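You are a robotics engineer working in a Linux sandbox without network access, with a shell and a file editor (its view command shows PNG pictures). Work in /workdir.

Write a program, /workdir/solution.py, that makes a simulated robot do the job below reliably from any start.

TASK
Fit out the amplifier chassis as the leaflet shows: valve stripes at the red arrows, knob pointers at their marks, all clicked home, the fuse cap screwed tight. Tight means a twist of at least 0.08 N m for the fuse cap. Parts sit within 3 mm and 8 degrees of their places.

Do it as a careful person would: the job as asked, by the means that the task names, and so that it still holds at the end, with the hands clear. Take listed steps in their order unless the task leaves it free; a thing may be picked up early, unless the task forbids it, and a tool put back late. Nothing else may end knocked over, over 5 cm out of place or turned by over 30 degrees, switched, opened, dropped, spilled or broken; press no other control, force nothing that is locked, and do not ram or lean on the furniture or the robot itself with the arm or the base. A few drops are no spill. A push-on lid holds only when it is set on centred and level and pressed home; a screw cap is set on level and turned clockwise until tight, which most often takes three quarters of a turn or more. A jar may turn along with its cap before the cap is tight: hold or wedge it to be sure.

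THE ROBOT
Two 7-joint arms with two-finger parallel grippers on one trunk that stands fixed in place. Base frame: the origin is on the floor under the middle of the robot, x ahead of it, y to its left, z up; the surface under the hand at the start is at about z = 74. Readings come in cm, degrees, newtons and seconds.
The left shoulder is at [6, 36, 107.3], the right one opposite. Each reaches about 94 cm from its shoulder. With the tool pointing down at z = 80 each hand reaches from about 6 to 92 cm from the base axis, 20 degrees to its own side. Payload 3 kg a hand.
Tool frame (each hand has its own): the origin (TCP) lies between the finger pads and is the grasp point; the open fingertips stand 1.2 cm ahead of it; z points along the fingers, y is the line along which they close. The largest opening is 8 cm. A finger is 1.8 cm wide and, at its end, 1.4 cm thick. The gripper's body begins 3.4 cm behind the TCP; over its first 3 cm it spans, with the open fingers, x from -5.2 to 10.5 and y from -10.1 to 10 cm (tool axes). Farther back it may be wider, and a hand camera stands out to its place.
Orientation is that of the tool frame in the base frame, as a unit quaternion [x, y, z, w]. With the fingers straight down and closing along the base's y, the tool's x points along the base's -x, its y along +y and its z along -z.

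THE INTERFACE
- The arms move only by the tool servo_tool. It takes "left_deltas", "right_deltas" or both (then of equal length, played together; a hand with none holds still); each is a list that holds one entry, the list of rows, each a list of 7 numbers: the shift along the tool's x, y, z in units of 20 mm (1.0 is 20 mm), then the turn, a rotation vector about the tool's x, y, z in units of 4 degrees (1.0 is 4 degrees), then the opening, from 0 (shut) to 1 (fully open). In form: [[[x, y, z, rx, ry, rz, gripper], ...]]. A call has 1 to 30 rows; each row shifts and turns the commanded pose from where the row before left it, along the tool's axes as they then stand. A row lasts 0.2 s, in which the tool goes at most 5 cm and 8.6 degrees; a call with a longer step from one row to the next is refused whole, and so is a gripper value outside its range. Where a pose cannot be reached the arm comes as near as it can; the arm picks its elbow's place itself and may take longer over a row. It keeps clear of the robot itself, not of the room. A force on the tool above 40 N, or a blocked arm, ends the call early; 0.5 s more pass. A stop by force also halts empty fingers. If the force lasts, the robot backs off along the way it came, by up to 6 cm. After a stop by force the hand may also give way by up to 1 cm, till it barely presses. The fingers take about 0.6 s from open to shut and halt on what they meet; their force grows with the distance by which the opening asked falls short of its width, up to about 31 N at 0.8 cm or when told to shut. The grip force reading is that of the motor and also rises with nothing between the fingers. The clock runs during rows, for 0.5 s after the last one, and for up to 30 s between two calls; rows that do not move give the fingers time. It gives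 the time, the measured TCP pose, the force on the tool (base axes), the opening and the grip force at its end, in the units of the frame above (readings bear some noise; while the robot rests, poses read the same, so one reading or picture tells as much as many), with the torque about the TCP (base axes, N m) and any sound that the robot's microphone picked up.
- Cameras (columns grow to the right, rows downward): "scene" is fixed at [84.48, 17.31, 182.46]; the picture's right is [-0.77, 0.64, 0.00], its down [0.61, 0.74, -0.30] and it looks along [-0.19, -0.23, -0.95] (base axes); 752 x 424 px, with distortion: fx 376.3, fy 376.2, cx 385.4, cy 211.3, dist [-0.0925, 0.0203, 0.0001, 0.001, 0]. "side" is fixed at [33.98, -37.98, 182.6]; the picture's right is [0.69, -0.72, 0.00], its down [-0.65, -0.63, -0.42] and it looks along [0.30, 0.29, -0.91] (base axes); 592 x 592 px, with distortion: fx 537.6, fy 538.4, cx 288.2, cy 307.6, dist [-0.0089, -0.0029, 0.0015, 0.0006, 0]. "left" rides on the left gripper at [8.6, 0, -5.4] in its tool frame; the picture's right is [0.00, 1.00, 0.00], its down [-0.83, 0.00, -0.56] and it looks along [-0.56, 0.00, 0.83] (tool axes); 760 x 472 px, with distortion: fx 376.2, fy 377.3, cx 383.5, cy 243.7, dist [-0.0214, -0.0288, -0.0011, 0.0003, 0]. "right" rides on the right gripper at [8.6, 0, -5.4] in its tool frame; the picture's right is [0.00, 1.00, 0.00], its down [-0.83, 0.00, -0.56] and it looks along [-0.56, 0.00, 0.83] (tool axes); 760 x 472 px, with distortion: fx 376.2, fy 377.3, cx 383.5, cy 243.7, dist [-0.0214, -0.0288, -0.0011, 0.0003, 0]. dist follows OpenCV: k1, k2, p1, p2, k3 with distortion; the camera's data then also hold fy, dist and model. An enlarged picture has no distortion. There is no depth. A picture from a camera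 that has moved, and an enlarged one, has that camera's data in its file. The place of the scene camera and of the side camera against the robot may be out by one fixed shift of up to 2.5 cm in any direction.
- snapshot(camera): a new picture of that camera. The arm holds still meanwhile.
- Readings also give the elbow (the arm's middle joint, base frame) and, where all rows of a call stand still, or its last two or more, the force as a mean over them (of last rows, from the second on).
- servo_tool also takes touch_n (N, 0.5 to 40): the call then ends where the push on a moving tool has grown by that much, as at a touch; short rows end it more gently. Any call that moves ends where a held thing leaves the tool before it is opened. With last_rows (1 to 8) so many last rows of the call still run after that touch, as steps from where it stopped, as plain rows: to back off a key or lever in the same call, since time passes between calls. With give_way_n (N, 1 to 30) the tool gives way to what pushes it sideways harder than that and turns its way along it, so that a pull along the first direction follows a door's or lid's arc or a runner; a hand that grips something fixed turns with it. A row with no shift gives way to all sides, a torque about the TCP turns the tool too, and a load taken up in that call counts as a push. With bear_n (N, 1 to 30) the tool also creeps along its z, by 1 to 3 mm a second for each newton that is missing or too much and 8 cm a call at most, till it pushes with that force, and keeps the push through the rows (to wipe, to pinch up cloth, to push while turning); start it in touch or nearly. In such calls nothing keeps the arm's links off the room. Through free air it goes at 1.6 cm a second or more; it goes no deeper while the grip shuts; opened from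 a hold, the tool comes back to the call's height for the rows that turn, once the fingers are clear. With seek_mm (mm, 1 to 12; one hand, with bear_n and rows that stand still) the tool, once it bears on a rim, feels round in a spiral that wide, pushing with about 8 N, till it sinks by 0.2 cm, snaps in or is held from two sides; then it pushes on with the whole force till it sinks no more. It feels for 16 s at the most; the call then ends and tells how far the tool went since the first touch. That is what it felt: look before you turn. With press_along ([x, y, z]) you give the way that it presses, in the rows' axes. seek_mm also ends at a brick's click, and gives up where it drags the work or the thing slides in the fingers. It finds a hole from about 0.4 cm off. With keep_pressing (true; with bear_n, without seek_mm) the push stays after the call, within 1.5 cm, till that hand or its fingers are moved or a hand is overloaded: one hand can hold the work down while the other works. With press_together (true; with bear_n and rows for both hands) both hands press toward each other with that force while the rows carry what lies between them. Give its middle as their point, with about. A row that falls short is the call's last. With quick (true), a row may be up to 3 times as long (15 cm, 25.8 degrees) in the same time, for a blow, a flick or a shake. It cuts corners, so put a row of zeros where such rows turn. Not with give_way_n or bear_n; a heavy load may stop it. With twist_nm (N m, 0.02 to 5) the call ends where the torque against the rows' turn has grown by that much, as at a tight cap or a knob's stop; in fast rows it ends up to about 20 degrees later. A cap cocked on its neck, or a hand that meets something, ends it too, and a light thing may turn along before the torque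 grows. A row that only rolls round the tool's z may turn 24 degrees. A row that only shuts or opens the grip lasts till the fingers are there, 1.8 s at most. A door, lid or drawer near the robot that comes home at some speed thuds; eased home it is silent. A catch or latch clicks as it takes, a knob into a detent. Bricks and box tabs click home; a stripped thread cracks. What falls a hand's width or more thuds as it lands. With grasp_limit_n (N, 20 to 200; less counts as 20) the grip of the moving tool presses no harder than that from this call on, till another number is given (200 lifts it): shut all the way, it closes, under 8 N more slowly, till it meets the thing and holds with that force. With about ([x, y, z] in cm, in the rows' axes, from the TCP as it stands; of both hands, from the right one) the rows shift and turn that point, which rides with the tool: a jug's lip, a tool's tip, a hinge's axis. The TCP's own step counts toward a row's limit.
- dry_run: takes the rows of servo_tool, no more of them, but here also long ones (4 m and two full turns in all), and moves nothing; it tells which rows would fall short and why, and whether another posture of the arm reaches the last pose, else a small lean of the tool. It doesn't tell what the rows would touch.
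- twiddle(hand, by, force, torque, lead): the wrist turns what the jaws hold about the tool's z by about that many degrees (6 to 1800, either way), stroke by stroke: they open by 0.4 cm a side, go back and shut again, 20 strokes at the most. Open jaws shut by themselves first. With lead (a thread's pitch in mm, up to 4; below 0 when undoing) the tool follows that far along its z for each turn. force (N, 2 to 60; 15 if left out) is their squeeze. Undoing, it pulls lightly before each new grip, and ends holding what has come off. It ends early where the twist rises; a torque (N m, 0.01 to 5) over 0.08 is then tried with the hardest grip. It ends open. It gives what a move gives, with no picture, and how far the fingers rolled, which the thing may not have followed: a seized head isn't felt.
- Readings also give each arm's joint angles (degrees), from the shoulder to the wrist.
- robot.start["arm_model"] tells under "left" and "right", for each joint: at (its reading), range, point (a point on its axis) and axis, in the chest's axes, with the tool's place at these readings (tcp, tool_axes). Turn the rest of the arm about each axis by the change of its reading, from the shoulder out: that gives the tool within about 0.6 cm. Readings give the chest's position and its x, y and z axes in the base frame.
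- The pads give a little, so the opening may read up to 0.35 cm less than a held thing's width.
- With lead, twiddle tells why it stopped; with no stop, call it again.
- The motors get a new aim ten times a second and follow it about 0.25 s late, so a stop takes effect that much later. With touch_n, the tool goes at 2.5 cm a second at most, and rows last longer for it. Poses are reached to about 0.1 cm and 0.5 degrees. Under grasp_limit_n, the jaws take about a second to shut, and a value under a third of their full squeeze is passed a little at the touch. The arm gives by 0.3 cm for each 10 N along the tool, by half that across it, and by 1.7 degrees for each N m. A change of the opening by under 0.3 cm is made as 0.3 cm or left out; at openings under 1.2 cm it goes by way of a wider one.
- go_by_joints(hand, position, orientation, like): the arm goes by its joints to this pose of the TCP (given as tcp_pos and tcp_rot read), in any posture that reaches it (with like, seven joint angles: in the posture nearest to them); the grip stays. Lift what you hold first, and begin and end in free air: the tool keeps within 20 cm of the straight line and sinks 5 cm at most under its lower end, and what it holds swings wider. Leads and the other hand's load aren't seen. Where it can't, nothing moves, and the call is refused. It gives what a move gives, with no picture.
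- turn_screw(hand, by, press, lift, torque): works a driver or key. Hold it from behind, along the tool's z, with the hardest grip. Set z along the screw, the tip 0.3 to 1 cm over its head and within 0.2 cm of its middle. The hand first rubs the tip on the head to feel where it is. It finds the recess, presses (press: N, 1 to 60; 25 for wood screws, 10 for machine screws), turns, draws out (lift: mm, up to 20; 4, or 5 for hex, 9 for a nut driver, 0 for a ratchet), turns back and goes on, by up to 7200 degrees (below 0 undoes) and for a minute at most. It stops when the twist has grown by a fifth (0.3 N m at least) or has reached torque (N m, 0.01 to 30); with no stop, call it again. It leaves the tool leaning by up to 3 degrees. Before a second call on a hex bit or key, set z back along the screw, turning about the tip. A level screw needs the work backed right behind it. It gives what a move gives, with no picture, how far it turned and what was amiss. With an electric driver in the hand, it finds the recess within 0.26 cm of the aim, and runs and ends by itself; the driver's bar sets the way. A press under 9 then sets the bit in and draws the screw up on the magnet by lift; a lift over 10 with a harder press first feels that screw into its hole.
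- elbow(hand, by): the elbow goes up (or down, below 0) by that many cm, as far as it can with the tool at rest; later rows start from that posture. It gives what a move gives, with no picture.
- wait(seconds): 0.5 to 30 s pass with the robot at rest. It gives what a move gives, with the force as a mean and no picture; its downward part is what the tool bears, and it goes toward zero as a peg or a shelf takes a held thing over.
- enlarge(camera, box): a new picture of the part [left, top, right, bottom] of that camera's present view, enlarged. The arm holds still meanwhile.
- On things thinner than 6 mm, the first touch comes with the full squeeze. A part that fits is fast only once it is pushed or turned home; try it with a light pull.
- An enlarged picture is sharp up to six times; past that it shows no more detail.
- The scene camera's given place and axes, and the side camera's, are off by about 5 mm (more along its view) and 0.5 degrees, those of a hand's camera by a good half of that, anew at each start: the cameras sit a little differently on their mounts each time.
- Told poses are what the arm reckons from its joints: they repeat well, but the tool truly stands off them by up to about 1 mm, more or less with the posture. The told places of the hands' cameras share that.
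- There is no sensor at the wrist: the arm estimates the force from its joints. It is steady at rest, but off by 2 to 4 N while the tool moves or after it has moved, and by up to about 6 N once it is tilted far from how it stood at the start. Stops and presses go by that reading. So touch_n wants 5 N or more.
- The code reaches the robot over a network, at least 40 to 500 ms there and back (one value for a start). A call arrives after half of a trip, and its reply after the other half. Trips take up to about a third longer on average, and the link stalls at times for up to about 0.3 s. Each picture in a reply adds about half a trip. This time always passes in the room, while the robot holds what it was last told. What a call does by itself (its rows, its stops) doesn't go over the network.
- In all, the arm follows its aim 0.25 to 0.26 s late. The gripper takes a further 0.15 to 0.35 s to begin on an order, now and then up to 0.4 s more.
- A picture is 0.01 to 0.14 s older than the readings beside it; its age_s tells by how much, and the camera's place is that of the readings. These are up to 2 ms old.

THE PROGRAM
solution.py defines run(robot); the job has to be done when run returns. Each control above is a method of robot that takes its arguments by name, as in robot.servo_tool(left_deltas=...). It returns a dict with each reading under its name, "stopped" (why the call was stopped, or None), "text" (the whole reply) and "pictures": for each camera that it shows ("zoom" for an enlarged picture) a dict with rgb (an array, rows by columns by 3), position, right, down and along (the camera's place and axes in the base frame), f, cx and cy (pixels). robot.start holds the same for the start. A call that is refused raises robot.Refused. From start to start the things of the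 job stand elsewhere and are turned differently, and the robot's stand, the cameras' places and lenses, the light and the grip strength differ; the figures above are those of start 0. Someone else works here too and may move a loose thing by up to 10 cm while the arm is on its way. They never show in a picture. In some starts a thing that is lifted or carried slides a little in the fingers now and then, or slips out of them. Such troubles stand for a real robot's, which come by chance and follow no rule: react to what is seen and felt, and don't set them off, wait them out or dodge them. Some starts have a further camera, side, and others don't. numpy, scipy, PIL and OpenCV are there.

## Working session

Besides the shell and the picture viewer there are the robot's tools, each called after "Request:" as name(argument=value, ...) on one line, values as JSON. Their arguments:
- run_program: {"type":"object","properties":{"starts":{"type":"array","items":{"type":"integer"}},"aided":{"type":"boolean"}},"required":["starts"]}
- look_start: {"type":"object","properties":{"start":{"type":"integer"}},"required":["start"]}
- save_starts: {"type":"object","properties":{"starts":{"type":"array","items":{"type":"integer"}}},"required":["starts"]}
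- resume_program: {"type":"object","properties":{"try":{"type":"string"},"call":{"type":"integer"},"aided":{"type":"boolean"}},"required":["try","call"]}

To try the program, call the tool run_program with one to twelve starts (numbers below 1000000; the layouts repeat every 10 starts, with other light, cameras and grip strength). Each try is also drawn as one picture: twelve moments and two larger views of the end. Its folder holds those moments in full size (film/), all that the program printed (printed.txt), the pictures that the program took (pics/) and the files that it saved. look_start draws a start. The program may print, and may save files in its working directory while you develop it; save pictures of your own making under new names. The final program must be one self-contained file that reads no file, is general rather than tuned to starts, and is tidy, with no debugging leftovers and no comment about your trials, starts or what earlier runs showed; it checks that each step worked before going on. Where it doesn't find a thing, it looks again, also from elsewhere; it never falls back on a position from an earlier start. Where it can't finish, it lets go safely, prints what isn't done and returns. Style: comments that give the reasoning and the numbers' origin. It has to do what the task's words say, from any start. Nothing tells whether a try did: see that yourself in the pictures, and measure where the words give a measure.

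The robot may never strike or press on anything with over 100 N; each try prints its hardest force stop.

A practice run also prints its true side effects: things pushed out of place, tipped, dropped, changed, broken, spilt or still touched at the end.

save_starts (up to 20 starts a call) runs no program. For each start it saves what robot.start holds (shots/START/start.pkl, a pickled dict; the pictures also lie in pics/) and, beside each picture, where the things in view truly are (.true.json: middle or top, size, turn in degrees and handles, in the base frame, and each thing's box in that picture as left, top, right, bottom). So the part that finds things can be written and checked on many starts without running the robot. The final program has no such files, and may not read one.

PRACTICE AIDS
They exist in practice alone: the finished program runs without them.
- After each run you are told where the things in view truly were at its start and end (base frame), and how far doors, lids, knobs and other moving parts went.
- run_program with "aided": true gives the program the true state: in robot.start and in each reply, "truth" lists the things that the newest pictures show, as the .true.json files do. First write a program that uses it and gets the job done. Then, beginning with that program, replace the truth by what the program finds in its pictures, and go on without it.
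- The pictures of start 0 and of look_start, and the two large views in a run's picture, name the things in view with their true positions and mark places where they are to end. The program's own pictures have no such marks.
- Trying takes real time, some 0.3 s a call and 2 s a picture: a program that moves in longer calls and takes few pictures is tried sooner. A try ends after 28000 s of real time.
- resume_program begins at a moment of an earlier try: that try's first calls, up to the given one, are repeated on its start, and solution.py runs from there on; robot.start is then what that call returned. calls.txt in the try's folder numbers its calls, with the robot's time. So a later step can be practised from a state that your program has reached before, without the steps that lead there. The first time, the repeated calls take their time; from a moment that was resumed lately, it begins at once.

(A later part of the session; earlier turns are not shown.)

```bash
cd /workdir; cat src/40_bench.py
```

```text
# ---------------------------------------------------------------------------------------------
# The bench: what stands where, as the pictures show it
# ---------------------------------------------------------------------------------------------

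SURE = 0.45                              # score from which a shape counts as seen


@dataclass(eq=False)
class Part:
    kind: Kind
    pose: np.ndarray = None
    seat: Seat = None        # where it is fitted
    fast: bool = False       # whether it has clicked home there, or is screwed tight
    marked: bool = False     # whether the pose's spin is that of its stripe or pointer

    @property
    def place(self):
        return place_of(self.pose)

    @property
    def tilt(self):
        return float(angle_between(axis_of(self.pose), UP))


def raise_to(heights, outline, top):
    """Raise a height map to top inside the convex hull of the outline's points."""
    mask = np.zeros(MAP_SIZE, np.uint8)
    hull = cv2.convexHull(np.rint((outline[:, 1::-1] - CORNER[::-1]) / CELL * 16).astype(np.int32))
    cv2.fillConvexPoly(mask, hull, 1, shift=4)
    np.maximum(heights, top, out=heights, where=mask > 0, casting="unsafe")


def raise_over(heights, kind, pose):
    """Raise a height map to the upper side of a part."""
    points = carry(pose, kind.skin)
    np.maximum.at(heights, cells_of(points), points[:, 2].astype(np.float32))


def crosses(point, eye, box):
    """Whether the line of sight to a point passes through an upright box, or close by it."""
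    outline = cv2.convexHull(box[:, :2].astype(np.float32))
    return any(z < box[:, 2].max() + 1.5 and cv2.pointPolygonTest(outline, (x, y), True) > -1.5 for x, y, z in np.linspace(point, eye, 20))


def search(views, shape, poses, spots, step, keep, axis=2, floor=None):
    """The best poses of a shape from a coarse search; the poses are tried at and around each spot.

    With a height map as floor, places under it are left out.
    """
    offsets = grid(np.arange(-3, 4), np.arange(-3, 4), [0]) * step
    found, scores = [], []
    for spot in spots:
        near = [view for view in views if view.covers(frame(place=spot), shape)]
        table = sweep(near, shape, shifted(poses, spot), offsets)
        if floor is not None:
            table *= spot[2] + poses[:, 2, 3:] > floor[cells_of(spot + offsets)]
        which, where = np.unravel_index(np.argsort(-table, axis=None)[:60], table.shape)
        found.append(shifted(poses[which], spot + offsets[where]))
        scores.append(table[which, where])
    found, scores = np.concatenate(found), np.concatenate(scores)
    return found[distinct(found, scores, keep, 1.7 * step, axis=axis)]


def best_fit(views, shape, guesses, prior, reaches, tolerance=0.12):
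    """The pose that fits best after refining each guess, and its score."""
    poses = refine(views, shape, guesses, prior, reaches)
    scores = agreement(views, shape, poses, tolerance)
    return poses[scores.argmax()], scores.max()


def polish(views, kind, pose):
    """Refine from many starts around a pose: a part may lean, or a shadow may have caught the fit."""
    scatter = np.random.default_rng(0).normal(size=(24, 6)) * np.r_[0.25, 0.25, 0.3, np.radians([13.0, 13.0, 9.0])]
    scatter[0] = 0.0
    before = 0.3
    for share in (1.0, -1.0, 0.7, -0.7, 0.5):
        pose, score = best_fit(views, kind.shape, moved(pose, share * scatter), doubt(0.5, 20.0), (0.35, 0.25, 0.15, 0.12))
        if score < before + 0.015:
            break
        before = score
    return pose


def ink_of(view, kind):
    """A picture in which a part's mark is bright: a white mark is so in all three colours, a black one dark in all."""
    return np.log(view.rgb.min(2) + np.float32(20)) if kind.ink > 0 else -np.log(view.rgb.max(2) + np.float32(20))


def pointer_skew(view, kind, pose):
    """The angle from a pose's x to the pointer near it, or None.  The bar's own direction is good to 0.6 degrees."""
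    along, across = np.linspace(0.25, 0.9, 8), np.linspace(-0.4, 0.4, 41)
    values = sample(ink_of(view, kind), view.project(carry(pose, grid(along, across, [kind.length / 2])))).reshape(8, -1)
    peak, plain = values.max(1, keepdims=True), np.median(values, axis=1, keepdims=True)
    weights = np.maximum(values - (peak + plain) / 2, 1e-9)
    middles = weights @ across / weights.sum(1)
    bar = np.polyfit(along, middles, 1)
    straight = np.std(middles - np.polyval(bar, along)) < 0.008
    return np.degrees(np.arctan(bar[0])) if straight and np.min(peak - plain) > 0.25 and abs(bar[1]) < 0.15 else None


def read_mark(views, kind, pose):
    """The pose spun so that its x points at the stripe or pointer, or None if that doesn't show."""
    angles = np.arange(0.0, 360.0, 2.0)
    if kind.mark == "pointer":  # (height, radius, share of the axis in the face's normal) of hoops that cross the mark
        hoops, aside = [(kind.length, radius, 1.0) for radius in (0.5, 0.65, 0.8, 0.92)], 0.24
    else:
        hoops, aside = [(z, 1.6, 0.0) for z in (1.6, 1.95, 2.3, 2.65, 2.95)], 0.4
    total, count = np.zeros((2, len(angles)))
    for view in views:
        own = refine([view], kind.shape, pose[None], doubt(0.1, 0.5, pose[:3, :3]), (0.25, 0.15, 0.1))[0]
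        ink = ink_of(view, kind)
        for z, radius, share in hoops:
            points = carry(own, radius * heading(angles) + (z - kind.length / 2) * UP)
            normals = (share * UP + (1 - share) * heading(angles)) @ own[:3, :3].T
            weight = np.clip(5 * dot(normals, unit(place_of(view.camera) - points)) - 0.5, 0.0, 1.0) * view.shows(points)
            values, step = sample(ink, view.project(points)), int(np.degrees(aside / radius) / 2)
            total += weight * np.minimum(values - np.maximum(np.roll(values, step), np.roll(values, -step)), 0.8).clip(-0.1)
            count += weight
    ridge = ndimage.gaussian_filter1d(total / (count + 1.5), 2.0, mode="wrap")
    if ridge.max() < 0.2:
        return None
    peak = np.maximum(ridge - 0.4 * ridge.max(), 0.0) * (np.abs(wrap(angles - angles[ridge.argmax()])) < 20)
    pose = pose @ frame(yawed(bearing(peak @ heading(angles))))
    if kind.mark == "stripe":
        return pose
    skews = [skew for view in views if (skew := pointer_skew(view, kind, pose)) is not None]
    return pose @ frame(yawed(np.median(skews))) if skews else None


def find_chassis(views, middle):
    """The chassis' rough pose from wide pictures of the table around a point on it, or None."""
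    spots = middle + grid(np.arange(-21, 22, 7), np.arange(-35, 36, 7), [MAT_HEIGHT + CHASSIS_HEIGHT])
    guesses = search(views, CHASSIS_OUTLINE, frame(yawed(np.arange(0.0, 360.0, 5.0))), spots, 1.0, 6, axis=0)
    pose, score = best_fit(views, CHASSIS_OUTLINE, guesses, doubt((2, 2, 1), (0.1, 0.1, 5)), (1.2, 0.8, 0.5, 0.3), 0.25)
    return pose if score > 0.7 else None


def sight_chassis(view, chassis):
    """The chassis' pose as one close picture has it, or None if it isn't about where it is thought to be."""
    wire = CHASSIS.wire[view.shows(carry(chassis, CHASSIS.wire[:, :3]))]
    if len(wire) < 30:  # too little of it shows to tell
        return chassis
    pose, score = best_fit([view], Flat([wire]), chassis[None], doubt((0.12, 0.12, 0.04), (0.05, 0.05, 0.15)), (0.3, 0.2, 0.12, 0.1))
    return pose if score > SURE else None


def fit_held(view, kind, guess):
    """The pose of a part in the fingers.  One picture tells little about its depth, so the guess counts for much."""
    pose = refine([view], kind.shape, guess[None], doubt((0.04, 0.1, 0.04), 0.4, view.tool[:3, :3]), (0.2, 0.12, 0.08))[0]
    if kind.mark == "pointer":  # a knob has flats, which the pads turn to themselves
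        return pose @ frame(yawed(pointer_skew(view, kind, pose) or 0.0))
    return pose


def adjoint(pose, about):
    """Turns a small move of a pose, in its own axes, into the same move about a point, in the base's."""
    matrix = np.kron(np.eye(2), pose[:3, :3])
    matrix[:3, 3:] = np.cross(pose[:3, :3].T, about - place_of(pose)).T
    return matrix


def calibrate(views, chassis, arms):
    """Fit the chassis' pose together with how each camera sits on its mount, and each one's white."""
    total = np.zeros(6 + 6 * len(arms))
    prior = linalg.block_diag(doubt(5.0, (0.05, 0.05, 10.0)), *[doubt((0.25, 0.25, 0.5), 0.3)] * len(arms))
    slop = np.linalg.inv(doubt(0.06, 0.08))  # the tool stands off its told pose anew in each picture
    for reach in (1.0, 0.7, 0.5, 0.35, 0.25, 0.15, 0.12, 0.12):
        matrix, vector = prior.copy(), -prior @ total
        for view in views:
            own, pull = (a[0] for a in view.pulls(CHASSIS, chassis[None], reach))
            lever = adjoint(view.tool, place_of(chassis))
            soft = np.linalg.inv(np.eye(6) + own @ lever @ slop @ lever.T)
            chain = np.hstack([np.eye(6)] + [-adjoint(view.camera, place_of(chassis)) * (arm is view.arm) for arm in arms])
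            matrix += chain.T @ soft @ own @ chain
            vector += chain.T @ soft @ pull
        step = np.linalg.solve(matrix, vector)
        total += step
        chassis = moved(chassis, step[:6])
        for arm, change in zip(arms, step[6:].reshape(-1, 6)):
            arm.mount = arm.mount @ moved(np.eye(4), change)
    bare = carry(chassis, grid([-4.5, 1.5], np.arange(-2, 15, 2), [0]))  # plain grey metal
    for arm in arms:
        rgb = np.concatenate([sample(v.rgb, v.project(bare))[v.shows(bare)] for v in views if v.arm is arm]) + 1.0
        rgb = rgb[rgb.max(1) <= max(245, np.median(rgb.max(1)))]
        arm.white = np.median(rgb / rgb[:, 1:2], axis=0)
    return chassis


def rests(kind):
    """The ways in which a part can rest on a level top at the origin."""
    lying = heading(np.arange(0.0, 360.0, 12.0 if kind.length > 3.0 else 30.0))
    axes = np.array([*[UP] * kind.shape.stands, *[-UP] * kind.topsy, *lying])
    return frame(turn(swing(UP, axes)), np.outer(np.where(axes[:, 2] == 0, kind.radius, kind.length / 2), UP))


class Bench:
    def __init__(self, chassis):
        self.chassis = chassis
        self.ground = np.full(MAP_SIZE, self.table, np.float32)  # the table and the mat on it
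        self.fixed = self.ground.copy()                          # with the leaflet and the cloth
        self.bare = np.zeros(MAP_SIZE, bool)                     # where a part may be put down
        self.holders, self.leaflet, self.parts = [], None, []

    # ---- the fixed things

    @property
    def table(self):
        return self.chassis[2, 3] - CHASSIS_HEIGHT - MAT_HEIGHT

    def move_chassis(self, pose):
        for part in self.parts:
            if part.seat:
                part.pose = pose @ np.linalg.inv(self.chassis) @ part.pose
        self.chassis = pose

    def plan_view(self, views, colour, height):
        """The share of a colour at each cell of the maps, over all the pictures that show it."""
        points = np.c_[CORNER + CELL * grid(range(0, MAP_SIZE[0], 2), range(0, MAP_SIZE[1], 2)), np.full(np.prod(MAP_SIZE) // 4, height)]
        total, count = np.zeros((2, len(points)), np.float32)
        for view in views:
            seen = view.shows(points)
            total[seen] += sample(view.paints[COLOURS.index(colour)].astype(np.float32), view.project(points[seen]) / 2)
            count += seen
        return np.kron((total / np.maximum(count, 1)).reshape(np.array(MAP_SIZE) // 2), np.ones((2, 2), np.float32))

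    @staticmethod
    def blobs(mask, least):
        """The cells of each patch in a mask that covers at least that many square cm."""
        mask = cv2.morphologyEx(mask.astype(np.uint8), cv2.MORPH_OPEN, np.ones((5, 5), np.uint8))
        count, labels, stats, _ = cv2.connectedComponentsWithStats(mask)
        return [np.argwhere(labels == k) for k in range(1, count) if stats[k, cv2.CC_STAT_AREA] * CELL ** 2 >= least]

    def find_furniture(self, views):
        top = self.table + MAT_HEIGHT
        self.ground[:] = self.table
        mat = np.concatenate(self.blobs(self.plan_view(views, "mat", top) > 0.5, 60.0) + [np.zeros((0, 2), int)])
        outline = carry(self.chassis, corners((-10, 10), (-16, 16), [-CHASSIS_HEIGHT]))
        middle, size, angle = cv2.minAreaRect(np.concatenate([CORNER + CELL * mat, outline[:, :2]]).astype(np.float32))
        x, y = np.outer(size, [-0.5, 0.5])
        pose = refine(views, Flat([rectangle(x, y, 0.0)]), frame(yawed(angle), [[*middle, top]]), doubt((1, 1, 0.02), (0.01, 0.01, 1)))[0]
        raise_to(self.ground, carry(pose, corners(x, y, [0.0])), top)
        self.fixed = self.ground.copy()

        spots = place_of(self.chassis) * [1, 1, 0] + grid(np.arange(7, 29, 7), np.arange(-49, 50, 7), [self.table])
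        guesses = search(views, LEAFLET, frame(yawed(np.arange(-30.0, 31.0, 3.0))), spots, 1.0, 12, axis=0)
        pose, score = best_fit(views, LEAFLET, guesses, doubt((2, 2, 0.3), (0.1, 1, 3)), (1.2, 0.8, 0.5, 0.3), 0.3)
        if score > SURE:
            self.leaflet = carry(pose, LEAFLET_CORNERS)
            for share in np.linspace(0.0, 1.0, 30):  # steps over the sheet, and its prop behind it
                foot = self.leaflet[:2] + max(share - 0.04, -0.02) * (self.leaflet[:1:-1] - self.leaflet[:2])
                raise_to(self.fixed, np.r_[foot, self.leaflet[2:] + 8.0 * pose[:3, 0]], np.interp(share, [0, 1], self.leaflet[1:3, 2]))
        views = self.without_chassis(views)

        for cloth in self.blobs(self.plan_view(views, "yellow", self.table + 1.0) > 0.4, 25.0):
            mask = np.zeros(MAP_SIZE, np.uint8)
            mask[tuple(cloth.T)] = 1
            inward = CELL * cv2.distanceTransform(cv2.morphologyEx(mask, cv2.MORPH_CLOSE, np.ones((15, 15))), cv2.DIST_L2, 3)
            self.fixed = np.maximum(self.fixed, self.table + np.minimum(0.8 * inward, 4.5))  # its folds pile up inwards
        self.bare = self.plan_view(views, "mat", top) + self.plan_view(views, "grey", self.table) * (1 - self.plan_view(views, "dark", self.table)) > 0.6
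        self.find_holders(views)

    def find_holders(self, views):
        top = self.table + MAT_HEIGHT + HOLDER_HEIGHT
        self.holders, left = [], list(HOLDERS)
        fits = []
        for blob in self.blobs(cv2.morphologyEx(self.plan_view(views, "wood", top), cv2.MORPH_CLOSE, np.ones((7, 7))) > 0.4, 4.0):
            spot = np.r_[CORNER + CELL * blob.mean(0), top]
            for holder in HOLDERS:
                guesses = search(views, holder.shape, frame(yawed(np.arange(0.0, 180.0, 4.0))), [spot], 0.7, 4, axis=0)
                fits.append((*best_fit(views, holder.shape, guesses, doubt((1, 1, 0.02), (0.01, 0.01, 5)), (0.5, 0.3, 0.2, 0.12)), holder))
        for pose, score, holder in sorted(fits, key=lambda fit: -fit[1]):
            if score > SURE and holder in left and all(norm(place_of(pose) - place_of(other)) > 4.0 for _, other in self.holders):
                self.holders.append((holder, pose))
                left.remove(holder)

    def without_chassis(self, views):
        views = [view.copy() for view in views]
        for view in views:
            view.hide(carry(self.chassis, corners((-10.1, 10.1), (-16.1, 16.1), [0.0])))
            view.hide(carry(self.chassis, corners(*TRANSFORMER)))
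        return views

    def mask(self, view, part=None):
        """Strike from a picture what stands in front of a part, or of the chassis' top."""
        eye = place_of(view.camera)
        view.floor = self.supports(fittings=True)
        limit = norm((part.place - eye)[:2]) if part and not view.arm.load else np.inf
        for other in self.parts:
            if other is not part and norm((other.place - eye)[:2]) < limit - 0.5:
                view.hide(other.kind.hull(other.pose))
        for box in (corners(*TRANSFORMER), corners((-10, 10), (-16, 16), (-CHASSIS_HEIGHT, 0.0))):
            box = carry(self.chassis, box)
            if not part or view.arm.load:
                view.hide(box)
                break
            if part.place[2] < box[:, 2].max() and crosses(part.place, eye, box):
                view.hide(box)

    def supports(self, fittings=False):
        """Heights of the level tops that a part can lie on, and if asked of all else on the chassis."""
        heights = self.ground.copy()
        for holder, pose in self.holders:
            raise_to(heights, carry(pose, corners((-0.5, 0.5), (-0.5, 0.5), [0]) * [holder.width, holder.length, 0]), pose[2, 3])
        raise_to(heights, carry(self.chassis, corners((-10, 10), (-16, 16), [0])), self.chassis[2, 3])
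        if fittings:
            raise_to(heights, carry(self.chassis, corners(*TRANSFORMER)), self.chassis[2, 3] + TRANSFORMER[2][1])
            for spots, radius, height in FITTINGS:
                for spot in spots:
                    raise_to(heights, carry(self.chassis, circle(*spot, 0.0, radius)[:, :3]), self.chassis[2, 3] + height)
        return heights

    def holes(self, kind):
        """The poses of a part of this kind in each hole that takes it."""
        return [pose @ frame(place=[0.0, y, kind.length / 2 - kind.sunk])
                for holder, pose in self.holders if kind in holder.takes for y in holder.holes]

    # ---- the loose parts

    def busy_spots(self, views, middle, span, on_chassis):
        """Points on a grid, at each height of support there, with the edges and colours seen near them."""
        supports = self.supports()
        spots = middle * [1, 1, 0] + grid(*(np.arange(-s, s + 0.1, 4.2) for s in span), [0])
        patch = grid(np.linspace(-2.7, 2.7, 10), np.linspace(-2.7, 2.7, 10), [0])
        spots = np.array([spot + level * UP for spot in spots for level in np.unique(supports[cells_of(spot + 0.8 * patch)])
                          if self.fixed[cells_of(spot + patch)].min() < level + 2.0 and (level > self.table + 4.0) == on_chassis]).reshape(-1, 3)
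        points = spots[:, None] + patch + 1.2 * UP
        total, count = np.zeros((len(spots), 1 + len(COLOURS))), np.zeros((len(spots), 1))
        for view in views:
            seen = view.shows(points)
            pixels = view.project(points) / 2
            # A part shows edges in many directions; the rim of the mat or of a rack in few.
            maps = [np.sort(view.layers[:8], axis=0)[4], *view.layers[8:]]
            total += np.transpose([((sample(layer, pixels) > 128) * seen).sum(1) for layer in maps])
            count += seen.sum(1, keepdims=True)
        return spots, total / (count + 30)

    def possible(self, kind, poses):
        """False for poses in which a part would be inside its support or hang in the air."""
        supports, hull = self.supports(), kind.hull(poses)
        borne = (hull[..., 2] - supports[cells_of(hull)]).min(-1) < 0.7
        under = np.maximum(supports, self.fixed)[cells_of(place_of(poses))]
        return borne & (place_of(poses)[:, 2] > under + 0.5 * min(kind.radius, 0.4))

    def settle(self, views, kind, pose):
        """The nearest pose at rest on a level top, in a hole or on a seat, unless the pictures speak against it."""
        hull = kind.hull(pose)
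        level = min(np.unique(self.supports()[cells_of(hull)]), key=lambda height: abs(height - hull[:, 2].min()))
        along = axis_of(pose)
        if abs(along[2]) > 0.7:
            rest = frame(turn(swing(along, UP * np.sign(along[2]))) @ pose[:3, :3], [*pose[:2, 3], level + kind.length / 2])
            homes = self.holes(kind) + [seat.pose(self.chassis) for seat in SEATS if seat.kind is kind]
            rest[:3, 3] = next((place_of(home) for home in homes if norm(place_of(home) - place_of(pose)) < 0.7), rest[:3, 3])
            prior = doubt((0.3, 0.3, 0.01), 0.1)
        else:
            rest = frame(turn(swing(along, along * [1, 1, 0])) @ pose[:3, :3], [*pose[:2, 3], level + kind.radius])
            prior = doubt((0.3, 0.3, 0.05), (1.5, 1.5, 10.0))
        if abs(rest[2, 3] - pose[2, 3]) > 0.5:
            return pose
        rest = refine(views, kind.shape, rest[None], prior, (0.25, 0.15, 0.12, 0.12))[0]
        at_rest, free = agreement(views, kind.shape, np.array([rest, pose]))
        return rest if at_rest > free - 0.06 else pose

    def put(self, part, pose):
        """Note a part's pose, and with it the seat that the part is at, if any."""
        part.pose = pose
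        part.seat = next((seat for seat in SEATS if seat.kind is part.kind and part.tilt < 15.0
                          and norm(place_of(seat.pose(self.chassis)) - part.place) < 0.9), None)
        part.fast = part.fast and part.seat is not None

    def find_anew(self, views, middle, span):
        """Find the loose parts in an area: in the holes and where they were, then anywhere, then on the chassis."""
        def inside(pose):
            return np.all(np.abs(place_of(pose) - middle)[:2] < span)

        before, self.parts = self.parts, [part for part in self.parts if part.seat or not inside(part.pose)]
        wanted, floor = [seat.kind for seat in SEATS], self.supports(fittings=True)
        for part in self.parts:
            wanted.remove(part.kind)
        for view in views:
            view.floor = floor
            for part in self.parts:
                view.hide(part.kind.hull(part.pose))
        around, likely = self.without_chassis(views), {}
        for kind in dict.fromkeys(wanted):
            if poses := list(filter(inside, self.holes(kind) + [part.pose for part in before if part.kind is kind])):
                poses = refine(around, kind.shape, np.array(poses), doubt(0.15, 2.0), (0.3, 0.2, 0.12))
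                likely[kind] = poses[self.possible(kind, poses)]
        self.parts += self.claim(around, wanted, likely, SURE + 0.2)  # what is less clear has to hold its own against the search
        self.parts += self.claim(around, wanted, self.guess(around, wanted, middle, span, False, likely), SURE)
        # The chassis' sockets and clamps look much like parts.
        self.parts += self.claim(views, wanted, self.guess(views, wanted, middle, span, True, {}), SURE + 0.15)

    def guess(self, views, wanted, middle, span, on_chassis, guesses):
        """Add to the guessed poses of each wanted kind by searching an area, on the chassis or around it."""
        if not wanted:
            return guesses
        spots, evidence = self.busy_spots(views, middle, span, on_chassis)
        floor = np.maximum(self.supports(), self.fixed)
        for kind in dict.fromkeys(wanted):
            near = spots[(evidence[:, 0] > 0.03) & (evidence[:, 1 + int(kind.shape.spots[0, 0])] > 0.01)]
            if len(near):
                poses = search(views, kind.shape, rests(kind), near, 0.6, 15 + 15 * wanted.count(kind), floor=floor)
                poses = refine(views, kind.shape, poses, doubt((0.5, 0.5, 0.15), 10.0))
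                poses = poses[self.possible(kind, poses)]
                scores = agreement(views, kind.shape, poses)
                best = [k for k in distinct(poses, scores, 2 + wanted.count(kind)) if scores[k] > 0.3]
                poses = np.reshape([polish(views, kind, poses[k]) for k in best], (-1, 4, 4))
                guesses[kind] = np.concatenate([poses[self.possible(kind, poses)], guesses.get(kind, poses[:0])])
        return guesses

    def claim(self, views, wanted, guesses, least):
        """Take the best guesses one by one off the wanted list; each is then struck from the pictures."""
        guesses = {kind: poses for kind, poses in guesses.items() if kind in wanted}
        scores = {kind: np.append(agreement(views, kind.shape, poses), 0.0) for kind, poses in guesses.items()}
        found = []
        while kinds := [kind for kind in wanted if kind in scores and scores[kind].max() > least]:
            # A large shape that fits explains more of the pictures than a small one that fits as well.
            kind = max(kinds, key=lambda k: (scores[k].max() - 0.3) * np.sqrt(k.length * k.radius))
            part = Part(kind)
            self.put(part, self.settle(views, kind, guesses[kind][scores[kind].argmax()]))
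            found.append(part)
            wanted.remove(kind)
            for view in views:
                view.hide(part.place + 1.1 * (kind.hull(part.pose) - part.place))
            for other, poses in guesses.items():
                gap = norm(place_of(poses) - part.place)
                scores[other][np.flatnonzero(gap < kind.radius)] = 0.0
                near = np.flatnonzero((gap < 12.0) & (scores[other][:-1] > 0.7*least))
                scores[other][near] = agreement(views, other.shape, poses[near])
        return found
```

```bash
cd /workdir; cat src/30_view.py; cat dev/plan_t.py dev/t2.py dev/t.py dev/log.sh
```

```text
# ---------------------------------------------------------------------------------------------
# Pictures, and fitting shapes to them
# ---------------------------------------------------------------------------------------------

def sample(image, pixels):
    """Bilinear values of an image at an array of (column, row); zero outside it."""
    flat = np.clip(pixels.reshape(-1, 2), -9.0, 9999.0).astype(np.float32)
    padded = np.concatenate([flat, np.zeros((-len(flat) % 512 + 512, 2), np.float32)])  # remap wants a 2-d map
    values = cv2.remap(image, padded.reshape(-1, 512, 2), None, cv2.INTER_LINEAR)
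    return values.reshape((-1,) + image.shape[2:])[:len(flat)].reshape(pixels.shape[:-1] + image.shape[2:])


class View:
    """An undistorted picture from a hand's camera, with the pose it was taken from."""

    def __init__(self, picture, arm, target):
        self.arm, self.tool, self.rgb, self.f = arm, arm.tool, picture["rgb"], picture["f"]
        self.centre = np.array([picture["cx"], picture["cy"]]) - 0.5  # array indices name pixel middles
        self.told = frame(np.transpose([picture[k] for k in ("right", "down", "along")]), picture["position"])
        self.scale = self.f / norm(target - place_of(self.told))  # pixels per cm at the target
        self.clear = np.zeros(self.rgb.shape[:2], np.uint8)
        self.clear[3:-3, 3:-3] = 1
        self.floor = None                                        # a height map of the tops that have holes
        # The square root evens out the grain between bright and shaded parts of a picture.
        smooth = cv2.GaussianBlur(np.sqrt(self.rgb.astype(np.float32) + 4.0), (0, 0), 0.9)
        gx, gy = (cv2.Sobel(smooth, cv2.CV_32F, dx, 1 - dx, scale=0.125) for dx in (1, 0))
        self.slopes = np.dstack([dot(gx, gx), dot(gx, gy), dot(gy, gy)])
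        # Most of a picture is plain, so a low quantile of its slope measures the grain.
        self.faint = max(0.05, 3.5 * np.sqrt(np.quantile((self.slopes[..., 0] + self.slopes[..., 2])[::4, ::4], 0.3)))

    @property
    def camera(self):
        return self.told @ self.arm.mount

    def copy(self):
        """The same picture, from which other things can be struck."""
        twin = copy.copy(self)
        twin.clear = self.clear.copy()
        return twin

    @cached_property
    def paints(self):
        """For each of the colours how well each pixel fits it, 0 to 1, at half the size."""
        small = cv2.pyrDown(self.rgb)
        around = cv2.medianBlur(cv2.resize(small.max(2), None, fx=0.25, fy=0.25, interpolation=cv2.INTER_AREA), 21)
        red, green, blue = np.log(small / self.arm.white + 8.0).astype(np.float32).transpose(2, 0, 1)
        hue, saturation = np.degrees(np.arctan2(blue - green, red - green)), np.hypot(blue - green, red - green)
        light = np.log((small.max(2) + 8.0) / (cv2.resize(around, hue.shape[::-1]) + 8.0)).astype(np.float32)
        inside = [np.minimum.reduce([(within - np.abs(wrap(hue - tone))) / 10, (saturation - pale) / 0.1,
                                     (rich - saturation) / 0.1, (light - dim) / 0.2, (bright - light) / 0.2])
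                  for tone, within, pale, rich, dim, bright in PAINTS.values()]
        return np.clip(np.array(inside) + 0.5, 0.0, 1.0).astype(np.float16)

    @cached_property
    def layers(self):
        """Half-size maps for a coarse search: nearness to an edge for 8 directions, then the colours."""
        maps, slopes = [], cv2.pyrDown(self.slopes)
        for along in heading(np.arange(8) * 22.5).astype(np.float32):
            steep = self.contrast(slopes, along) ** 2
            near = grown = steep / (steep + self.faint ** 2) * self.clear[::2, ::2]
            for step in range(1, 6):
                grown = cv2.dilate(grown, cv2.getStructuringElement(step % 2, (3, 3)))
                near = np.maximum(near, grown * (1 - step / 7))
            maps.append(near)
        return (255 * np.concatenate([maps, self.paints])).astype(np.uint8)

    def project(self, points):
        camera = self.camera
        local = (points - place_of(camera)) @ camera[:3, :3]
        return self.centre + self.f * local[..., :2] / np.maximum(local[..., 2:], 0.5)

    def shows(self, points):
        return sample(self.clear, self.project(points)) > 0

    def covers(self, poses, shape):
        """For which of these poses the shape is at least partly in the picture."""
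        off = np.abs(self.project(place_of(poses)) - np.array(self.clear.shape[::-1]) / 2)
        return np.all(off < np.array(self.clear.shape[::-1]) / 2 + shape.length / 2 * self.scale, axis=-1)

    def hide(self, points):
        """Leave out of all fits what lies behind the convex hull of these points."""
        hull = cv2.convexHull(np.clip(self.project(points), -5000, 5000).astype(np.int32))
        cv2.fillConvexPoly(self.clear, hull, 0)

    def outline(self, shape, poses):
        """The edge points of a shape at each of these poses, their directions and weights."""
        eyes = carry(np.linalg.inv(poses), [place_of(self.camera)])[:, 0]
        points, tangents, weights = shape.edges(eyes)
        points = carry(poses, points)
        if not shape.stands and self.floor is not None:
            weights = weights * ((points[..., 2] > self.floor[cells_of(place_of(poses))][:, None]) | (poses[:, 2, 2:3] < 0.9))
        return points, tangents @ np.swapaxes(poses[:, :3, :3], 1, 2), weights

    def coat(self, shape, poses):
        """The painted spots of a shape at each of these poses, their colours and weights."""
        eyes = carry(np.linalg.inv(poses), [place_of(self.camera)])[:, 0]
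        points, colours, weights = shape.patches(eyes)
        return carry(poses, points), np.broadcast_to(colours, weights.shape), weights

    def lookup(self, maps, points, layers, weights, offsets=np.zeros((1, 3))):
        """Weighted sums of map values, and of the weights in sight, for each pose and each offset of it."""
        pose, point = np.nonzero(weights > 0)
        camera = self.camera
        x, y, z = (((points[pose, point] - place_of(camera)) @ camera[:3, :3]).T.astype(np.float32)[:, :, None]
                   + (offsets @ camera[:3, :3]).T.astype(np.float32)[:, None])
        z = np.float32(self.f / 2) / np.maximum(z, 0.5)
        column, row = (np.clip(a * z + np.float32(c / 2 + 0.5), 0, size - 1).astype(np.int32)
                       for a, c, size in zip((x, y), self.centre, maps.shape[:0:-1]))
        pixel = row * maps.shape[2] + column
        seen = np.ascontiguousarray(self.clear[::2, ::2]).take(pixel).astype(np.float32)
        values = maps.take(pixel + (layers[pose, point] * maps[0].size)[:, None]) * seen
        summing = sparse.csr_matrix((weights[pose, point], (pose, np.arange(len(pose)))), (len(points), len(pose)))
        return np.array([summing @ values, summing @ seen])

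    @staticmethod
    def contrast(slopes, along):
        """How steeply the colour changes across a direction; nil for edges 35 degrees off it."""
        x, y = along[..., 0], along[..., 1]
        lengthwise = slopes[..., 0] * x * x + 2 * slopes[..., 1] * x * y + slopes[..., 2] * y * y
        return np.sqrt(np.maximum(slopes[..., 0] + slopes[..., 2] - 3 * lengthwise, 0.0))

    def match(self, points, tangents, reach):
        """For each edge point the likeliest edge in the picture within reach.

        Gives the direction in which the point would have to move, how far, and a strength 0 to 1.
        """
        across = unit(np.cross(tangents, points - place_of(self.camera)))
        here = self.project(points)
        sideways = (self.project(points + 0.01 * across) - here) / 0.01
        along = unit(self.project(points + 0.01 * tangents) - here)
        count = int(np.clip(reach * self.scale, 2, 24)) + 1
        offsets = np.arange(-count, count + 1, dtype=np.float32) * reach / (count - 1)
        pixels = here[..., None, :].astype(np.float32) + offsets[:, None] * sideways[..., None, :].astype(np.float32)
        steep = self.contrast(sample(self.slopes, pixels), along[..., None, :].astype(np.float32))
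        before, peak, after = steep[..., :-2], steep[..., 1:-1], steep[..., 2:]
        merit = (peak > before) * (peak >= after) * peak / (peak + 3 * self.faint) * np.exp(-(offsets[1:-1] / reach) ** 2)
        best = merit.argmax(-1)[..., None]
        before, peak, after, merit = (np.take_along_axis(a, best, -1)[..., 0] for a in (before, peak, after, merit))
        between = np.clip(0.5 * (before - after) / np.minimum(before - 2 * peak + after, -1e-6), -0.5, 0.5)
        distance = offsets[best[..., 0] + 1] + between * (offsets[1] - offsets[0])
        return across, distance, (merit > 0) * peak ** 2 / (peak ** 2 + self.faint ** 2)

    def pulls(self, shape, poses, reach):
        """What this picture says about a small move (shift, turn in radians) of each pose.

        Gives the normal equations of a robust fit, and the points and directions behind them.
        """
        points, tangents, weights = self.outline(shape, poses)
        weights = weights * self.shows(points)
        across, distance, strength = self.match(points, tangents, reach)
        levers = np.concatenate([across, np.cross(points - place_of(poses)[:, None], across)], -1)
        # Neighbouring points share their errors: count each as if it were good to 0.1 cm.
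        weights = weights * strength / (1 + (distance / (0.4 * reach)) ** 2) / 0.1 ** 2
        weighted = np.swapaxes(levers * weights[..., None], 1, 2)
        return weighted @ levers, (weighted @ distance[..., None])[..., 0]


def moved(poses, step):
    return frame(turn(np.degrees(step[..., 3:])) @ poses[..., :3, :3], place_of(poses) + step[..., :3])


def doubt(shift, tilt, axes=np.eye(3)):
    """The information in a guess that is good to these cm and degrees along and about the axes."""
    information = np.zeros((6, 6))
    information[:3, :3] = axes / np.square(np.broadcast_to(shift, 3)) @ axes.T
    information[3:, 3:] = axes / np.square(np.radians(np.broadcast_to(tilt, 3))) @ axes.T
    return information


def refine(views, shape, poses, prior, reaches=(0.5, 0.35, 0.2, 0.12, 0.12)):
    """Pull a stack of guessed poses onto the edges in the views, with a narrowing search."""
    poses, travelled = poses.copy(), np.zeros((len(poses), 6))
    prior = np.broadcast_to(prior, (len(poses), 6, 6))
    for reach in reaches:
        matrix, vector = prior.copy(), -(prior @ travelled[..., None])[..., 0]
        for view in views:
            near = view.covers(poses, shape)
            if near.any():
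                more = view.pulls(shape, poses[near], reach)
                matrix[near] += more[0]
                vector[near] += more[1]
        step = np.linalg.solve(matrix, vector[..., None])[..., 0]
        poses, travelled = moved(poses, step), travelled + step
    return poses


def verdict(edges, paint, enough):
    """A score from 0 to 1 out of the (fitting, seen) sums.  What is hardly seen scores little."""
    return edges[0] / np.maximum(edges[1], enough) * (0.5 + 0.5 * (paint[0] + 0.08) / (paint[1] + 0.1))


def sweep(views, shape, poses, offsets):
    """Coarse scores of a shape for each pose, shifted by each offset."""
    edges, paint = np.zeros((2, 2, len(poses), len(offsets)))
    whole = 1.0
    for view in views:
        points, tangents, weights = view.outline(shape, poses)
        whole = np.maximum(whole, weights.sum(1, keepdims=True))
        along = view.project(points + 0.01 * tangents) - view.project(points)
        edges += view.lookup(view.layers, points, np.rint(bearing(along) / 22.5).astype(int) % 8, weights, offsets)
        points, colours, weights = view.coat(shape, poses)
        paint += view.lookup(view.layers, points, colours + 8, weights, offsets)
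    edges[0] /= 255
    paint[0] /= 255
    return verdict(edges, paint, whole * min(1.5, 0.6 * len(views) + 0.1))


def agreement(views, shape, poses, reach=0.12):
    """Fine scores of a shape at these poses."""
    edges, paint = np.zeros((2, 2, len(poses)))
    whole = np.ones(len(poses))
    for view in views:
        near = view.covers(poses, shape)
        if near.any():
            # Each picture may be out by about a millimetre against the others.
            own = refine([view], shape, poses[near], doubt(0.08, 0.5), (2 * reach, 1.2 * reach))
            points, tangents, weights = view.outline(shape, own)
            whole[near] = np.maximum(whole[near], weights.sum(1))
            weights = weights * view.shows(points)
            edges[:, near] += [dot(weights, view.match(points, tangents, reach)[2]), weights.sum(1)]
            paint[:, near] += view.lookup(view.paints, *view.coat(shape, own))[..., 0]
    return verdict(edges, paint, whole * min(1.5, 0.6 * len(views) + 0.1))


def distinct(poses, scores, most, apart=1.0, turned=25.0, axis=2):
    """The indices of the best poses, leaving out those that are much like a better one."""
    order, chosen = np.argsort(-scores), []
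    while len(order) and len(chosen) < most:
        best = poses[order[0]]
        chosen.append(order[0])
        order = order[(norm(place_of(poses[order]) - place_of(best)) > apart)
                      | (angle_between(poses[order, :3, axis], best[:3, axis]) > turned)]
    return np.array(chosen, int)
exec(open("/workdir/dev/env.py").read())
import pickle
np.set_printoptions(precision=1,suppress=True,linewidth=200)
KINDS={q.kind.name:q.kind for q in SEATS}
class R: start=pickle.load(open(sorted(glob.glob('/workdir/shots/*/start.pkl'))[0],'rb'))
def world(s):
    ch,F,ground,fixed,bare,H,leaf=pickle.load(open(f'/workdir/dev/world{s}.pkl','rb'))
    B=Bench(ch); B.ground,B.fixed,B.bare,B.leaflet=ground,fixed,bare,leaf; B.holders=[(HOLDERS[i],p) for i,p in H]
    B.parts=[Part(KINDS[n],p) for n,p in F]; return B
def simulate(B,rng,seats=SEATS):
    job=Job(R); job.bench=B; job.study=lambda part: setattr(part,'marked',part.tilt<45); out=[]
    for p in B.parts: p.pose=p.pose@frame(yawed(rng.uniform(0,360)))
    for seat in seats:
        line=seat.kind.name[:8]+':'
        for hop in range(10):
            try: p,m=job.choose(seat)
            except Stuck:
                p=min((p for p in B.parts if p.kind is seat.kind and not p.seat),key=lambda p:p.tilt)
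                line+=f' FAIL {p.place-place_of(B.chassis)} tilt {p.tilt:.0f}'; p.pose=seat.pose(B.chassis); p.seat=seat; break
            lean=lambda T:angle_between(axis_of(T),-UP)
            if p.kind is not seat.kind: line+=f' <{p.kind.name[:8]}{(p.place-place_of(B.chassis))[:2]}>'
            p.pose=m.end@np.linalg.inv(m.start)@m.pose
            line+=f' {m.arm.side[0]}{lean(m.start):.0f}/{lean(m.end):.0f}'+('E' if m.width>4 else '')+(f'R{norm(m.roll):.1f}' if m.roll.any() else '')+('s' if m.opening-m.width<0.9 else '')+f'({m.cost:.0f})'+('_' if p.tilt>45 else '')
            if m.seat: p.seat=seat; p.pose=seat.pose(B.chassis); break
        out.append(line)
    return out
if __name__=='__main__':
  for s in map(int,sys.argv[1:]):
    t0=time.time(); B=world(s); have=[p.kind for p in B.parts]
    if len(have)<18: print('start',s,'incomplete'); continue
    print('start',s,' | '.join(simulate(B,np.random.default_rng(s),SEATS[:int(os.environ.get('N',18))])),round(time.time()-t0),flush=True)
exec(open("/workdir/dev/plan_t.py").read().rsplit("if __name__",1)[0])
np.set_printoptions(precision=2,suppress=True,linewidth=200)
ims=[]
for s,at in ((0,(3.7,24.7)),(9,(3.9,23.2)),(3,(3.7,25.5)),(5,(-0.9,18)),(8,(-0.3,17.6)),(3,(13.3,24.1)),(5,(13.6,23.9)),(6,(3.7,23.4)),(8,(11.6,-23))):
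    B=world(s); c=place_of(B.chassis); p=min(B.parts,key=lambda p:norm((p.place-c)[:2]-at))
    if p.kind is SMALL_VALVE: B.parts=[q for q in B.parts if q is p or 'valve' not in q.kind.name]
    if p.kind is OUTPUT_VALVE: B.parts=[q for q in B.parts if q is p or q.kind is not OUTPUT_VALVE]
    arms=[Arm(R,'left'),Arm(R,'right')]; P=Planner(B,arms,p,SEATS[0]); g=P.grasps; room=P.room
    tools=(P.pose@g.poses).reshape(-1,4,4); op=np.broadcast_to(g.openings,g.poses.shape[:2]).ravel(); gi=np.arange(len(tools))%len(g.costs)
    lean,roll=angle_between(axis_of(tools),-UP),np.abs(angle_between(tools[:,:3,1],UP)-90); m=(lean<61)&(roll<31); tools,op,gi,lean,roll=tools[m],op[m],gi[m],lean[m],roll[m]
    it=np.zeros(MAP_SIZE,np.float32); raise_over(it,p.kind,p.pose)
    F=carry(tools,fingers(op)); Bd=carry(tools,BODY)
    f=(F[...,2]-room.grown[...,0][cells_of(F)]).min(1); fi=(F[...,2]-it[cells_of(F)]).min(1); b=(Bd[...,2]-room.grown[...,1][cells_of(Bd)]).min(1)-0.1
    st=np.min([np.maximum(a.posture(tools)[0],a.posture(shifted(tools,7*UP))[0]) for a in arms],0)
    w=np.minimum(np.minimum(f,fi),b)-100*~np.isfinite(st); print(s,p.kind.name,p.place-c,axis_of(p.pose))
    for k in np.argsort(-w)[:3]: print('   f %.2f it %.2f body %.2f strain %.2f lean %.0f roll %.0f w %.1f op %.1f cost %.1f'%(f[k],fi[k],b[k],st[k],lean[k],roll[k],g.widths[gi[k]],op[k],g.costs[gi[k]]),place_of(tools[k])-c)
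    k=w.argmax(); H=np.maximum(room.heights,it); i,j=cells_of(p.place); im=cv2.applyColorMap(((H[i-60:i+60,j-60:j+60]-74)*28).clip(0,255).astype(np.uint8),cv2.COLORMAP_JET); im=cv2.resize(im,None,fx=3,fy=3,interpolation=0)
    for X in np.r_[F[k][F[k][:,2]<place_of(tools[k])[2]+0.5],Bd[k][:68]]: u=((X[:2]-CORNER)/CELL-[i-60,j-60]+0.5)*3; cv2.circle(im,(int(u[1]),int(u[0])),1,(255,255,255),-1)
    ims.append(im[::-1,::-1].copy())
cv2.imwrite('pics/a.png',mont(ims,5))
exec(open("/workdir/dev/env.py").read())
import pickle,cProfile,pstats,resource
cv2.setNumThreads(1)
np.set_printoptions(precision=1,suppress=True,linewidth=200)
def one(s):
    t0=time.process_time()
    V,T,arms=views_of(s); C=np.array([t['centre'] for t in T if 'chassis' in t['name']][0]); C[2]=79.3
    ch=calibrate([v for v in V if v.tag=='cal'],frame(place=C),list(arms.values()))
    B=Bench(ch); S=[v for v in V if v.tag=='survey']
    B.find_furniture(S+[v for v in V if v.tag=='wide']); t1=time.process_time()
    B.find_anew(S,place_of(ch)+[-4,0,0],(27,55)); F=B.parts
    print('start',s,round(t1-t0),round(time.process_time()-t1),len(F),len(B.holders),'MB',resource.getrusage(0).ru_maxrss//1024)
    for p in F:
        t=min(T,key=lambda t:norm(p.place-t['centre'])); ok=norm(p.place-t["centre"])<0.25 and abs(p.tilt-t['tilt'])<8 and t['name'][:3] in (p.kind.name[:3],'gla')
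        if (not ok and (p.tilt>1 or p.kind.name[:4] not in ("yell","whit","fuse") or p.kind is FUSE)): print('  ',p.kind.name.ljust(17),p.place-C,round(p.tilt),round(float(bearing(axis_of(p.pose)))),*((t['name'],t['tilt'],p.place-t['centre']) if norm(p.place-t['centre'])<1.5 else ()))
    W=[q.kind for q in SEATS]; [W.remove(p.kind) for p in F]
    if W: print('   missing',[k.name for k in W])
for s in map(int,sys.argv[1:]):
    if DEBUG: cProfile.run('one(s)','/tmp/p'); pstats.Stats('/tmp/p').sort_stats('cumtime').print_stats(45)
    else: one(s)
#!/bin/bash
# log.sh run [from to]  - condensed log
grep -v "^      [a-z]" runs/$1/printed.txt | sed 's/ stops so far: [0-9]*, the hardest at [0-9]* N//' | grep -v "^    #.*g=[0-9.]*$" | sed 's/stopped in row 5 (.* hand): it sank and bears again.*/SANK/; s/the [a-z]* tool went since the first touch/went/; s/stopped in row [0-9]* (.* hand): the force on the tool changed by as much.*/TOUCH/; s/{.seek_mm.: \([0-9.]*\), .bear_n.: \([0-9.]*\)}/seek\1,\2/; s/| truth [a-z ]*/| /; s/; the commanded pose.*//; s/array//; s/hand out of reach, approached as far as the arm can/REACH/; s/  */ /g; s/ marked False//' | cut -c1-${W:-210} | awk -v a=${2:-0} -v b=${3:-99999} '{ if (match($0,/#[0-9]+/)) n=substr($0,RSTART+1,RLENGTH-1)+0; if (n>=a && n<=b) print }'
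```

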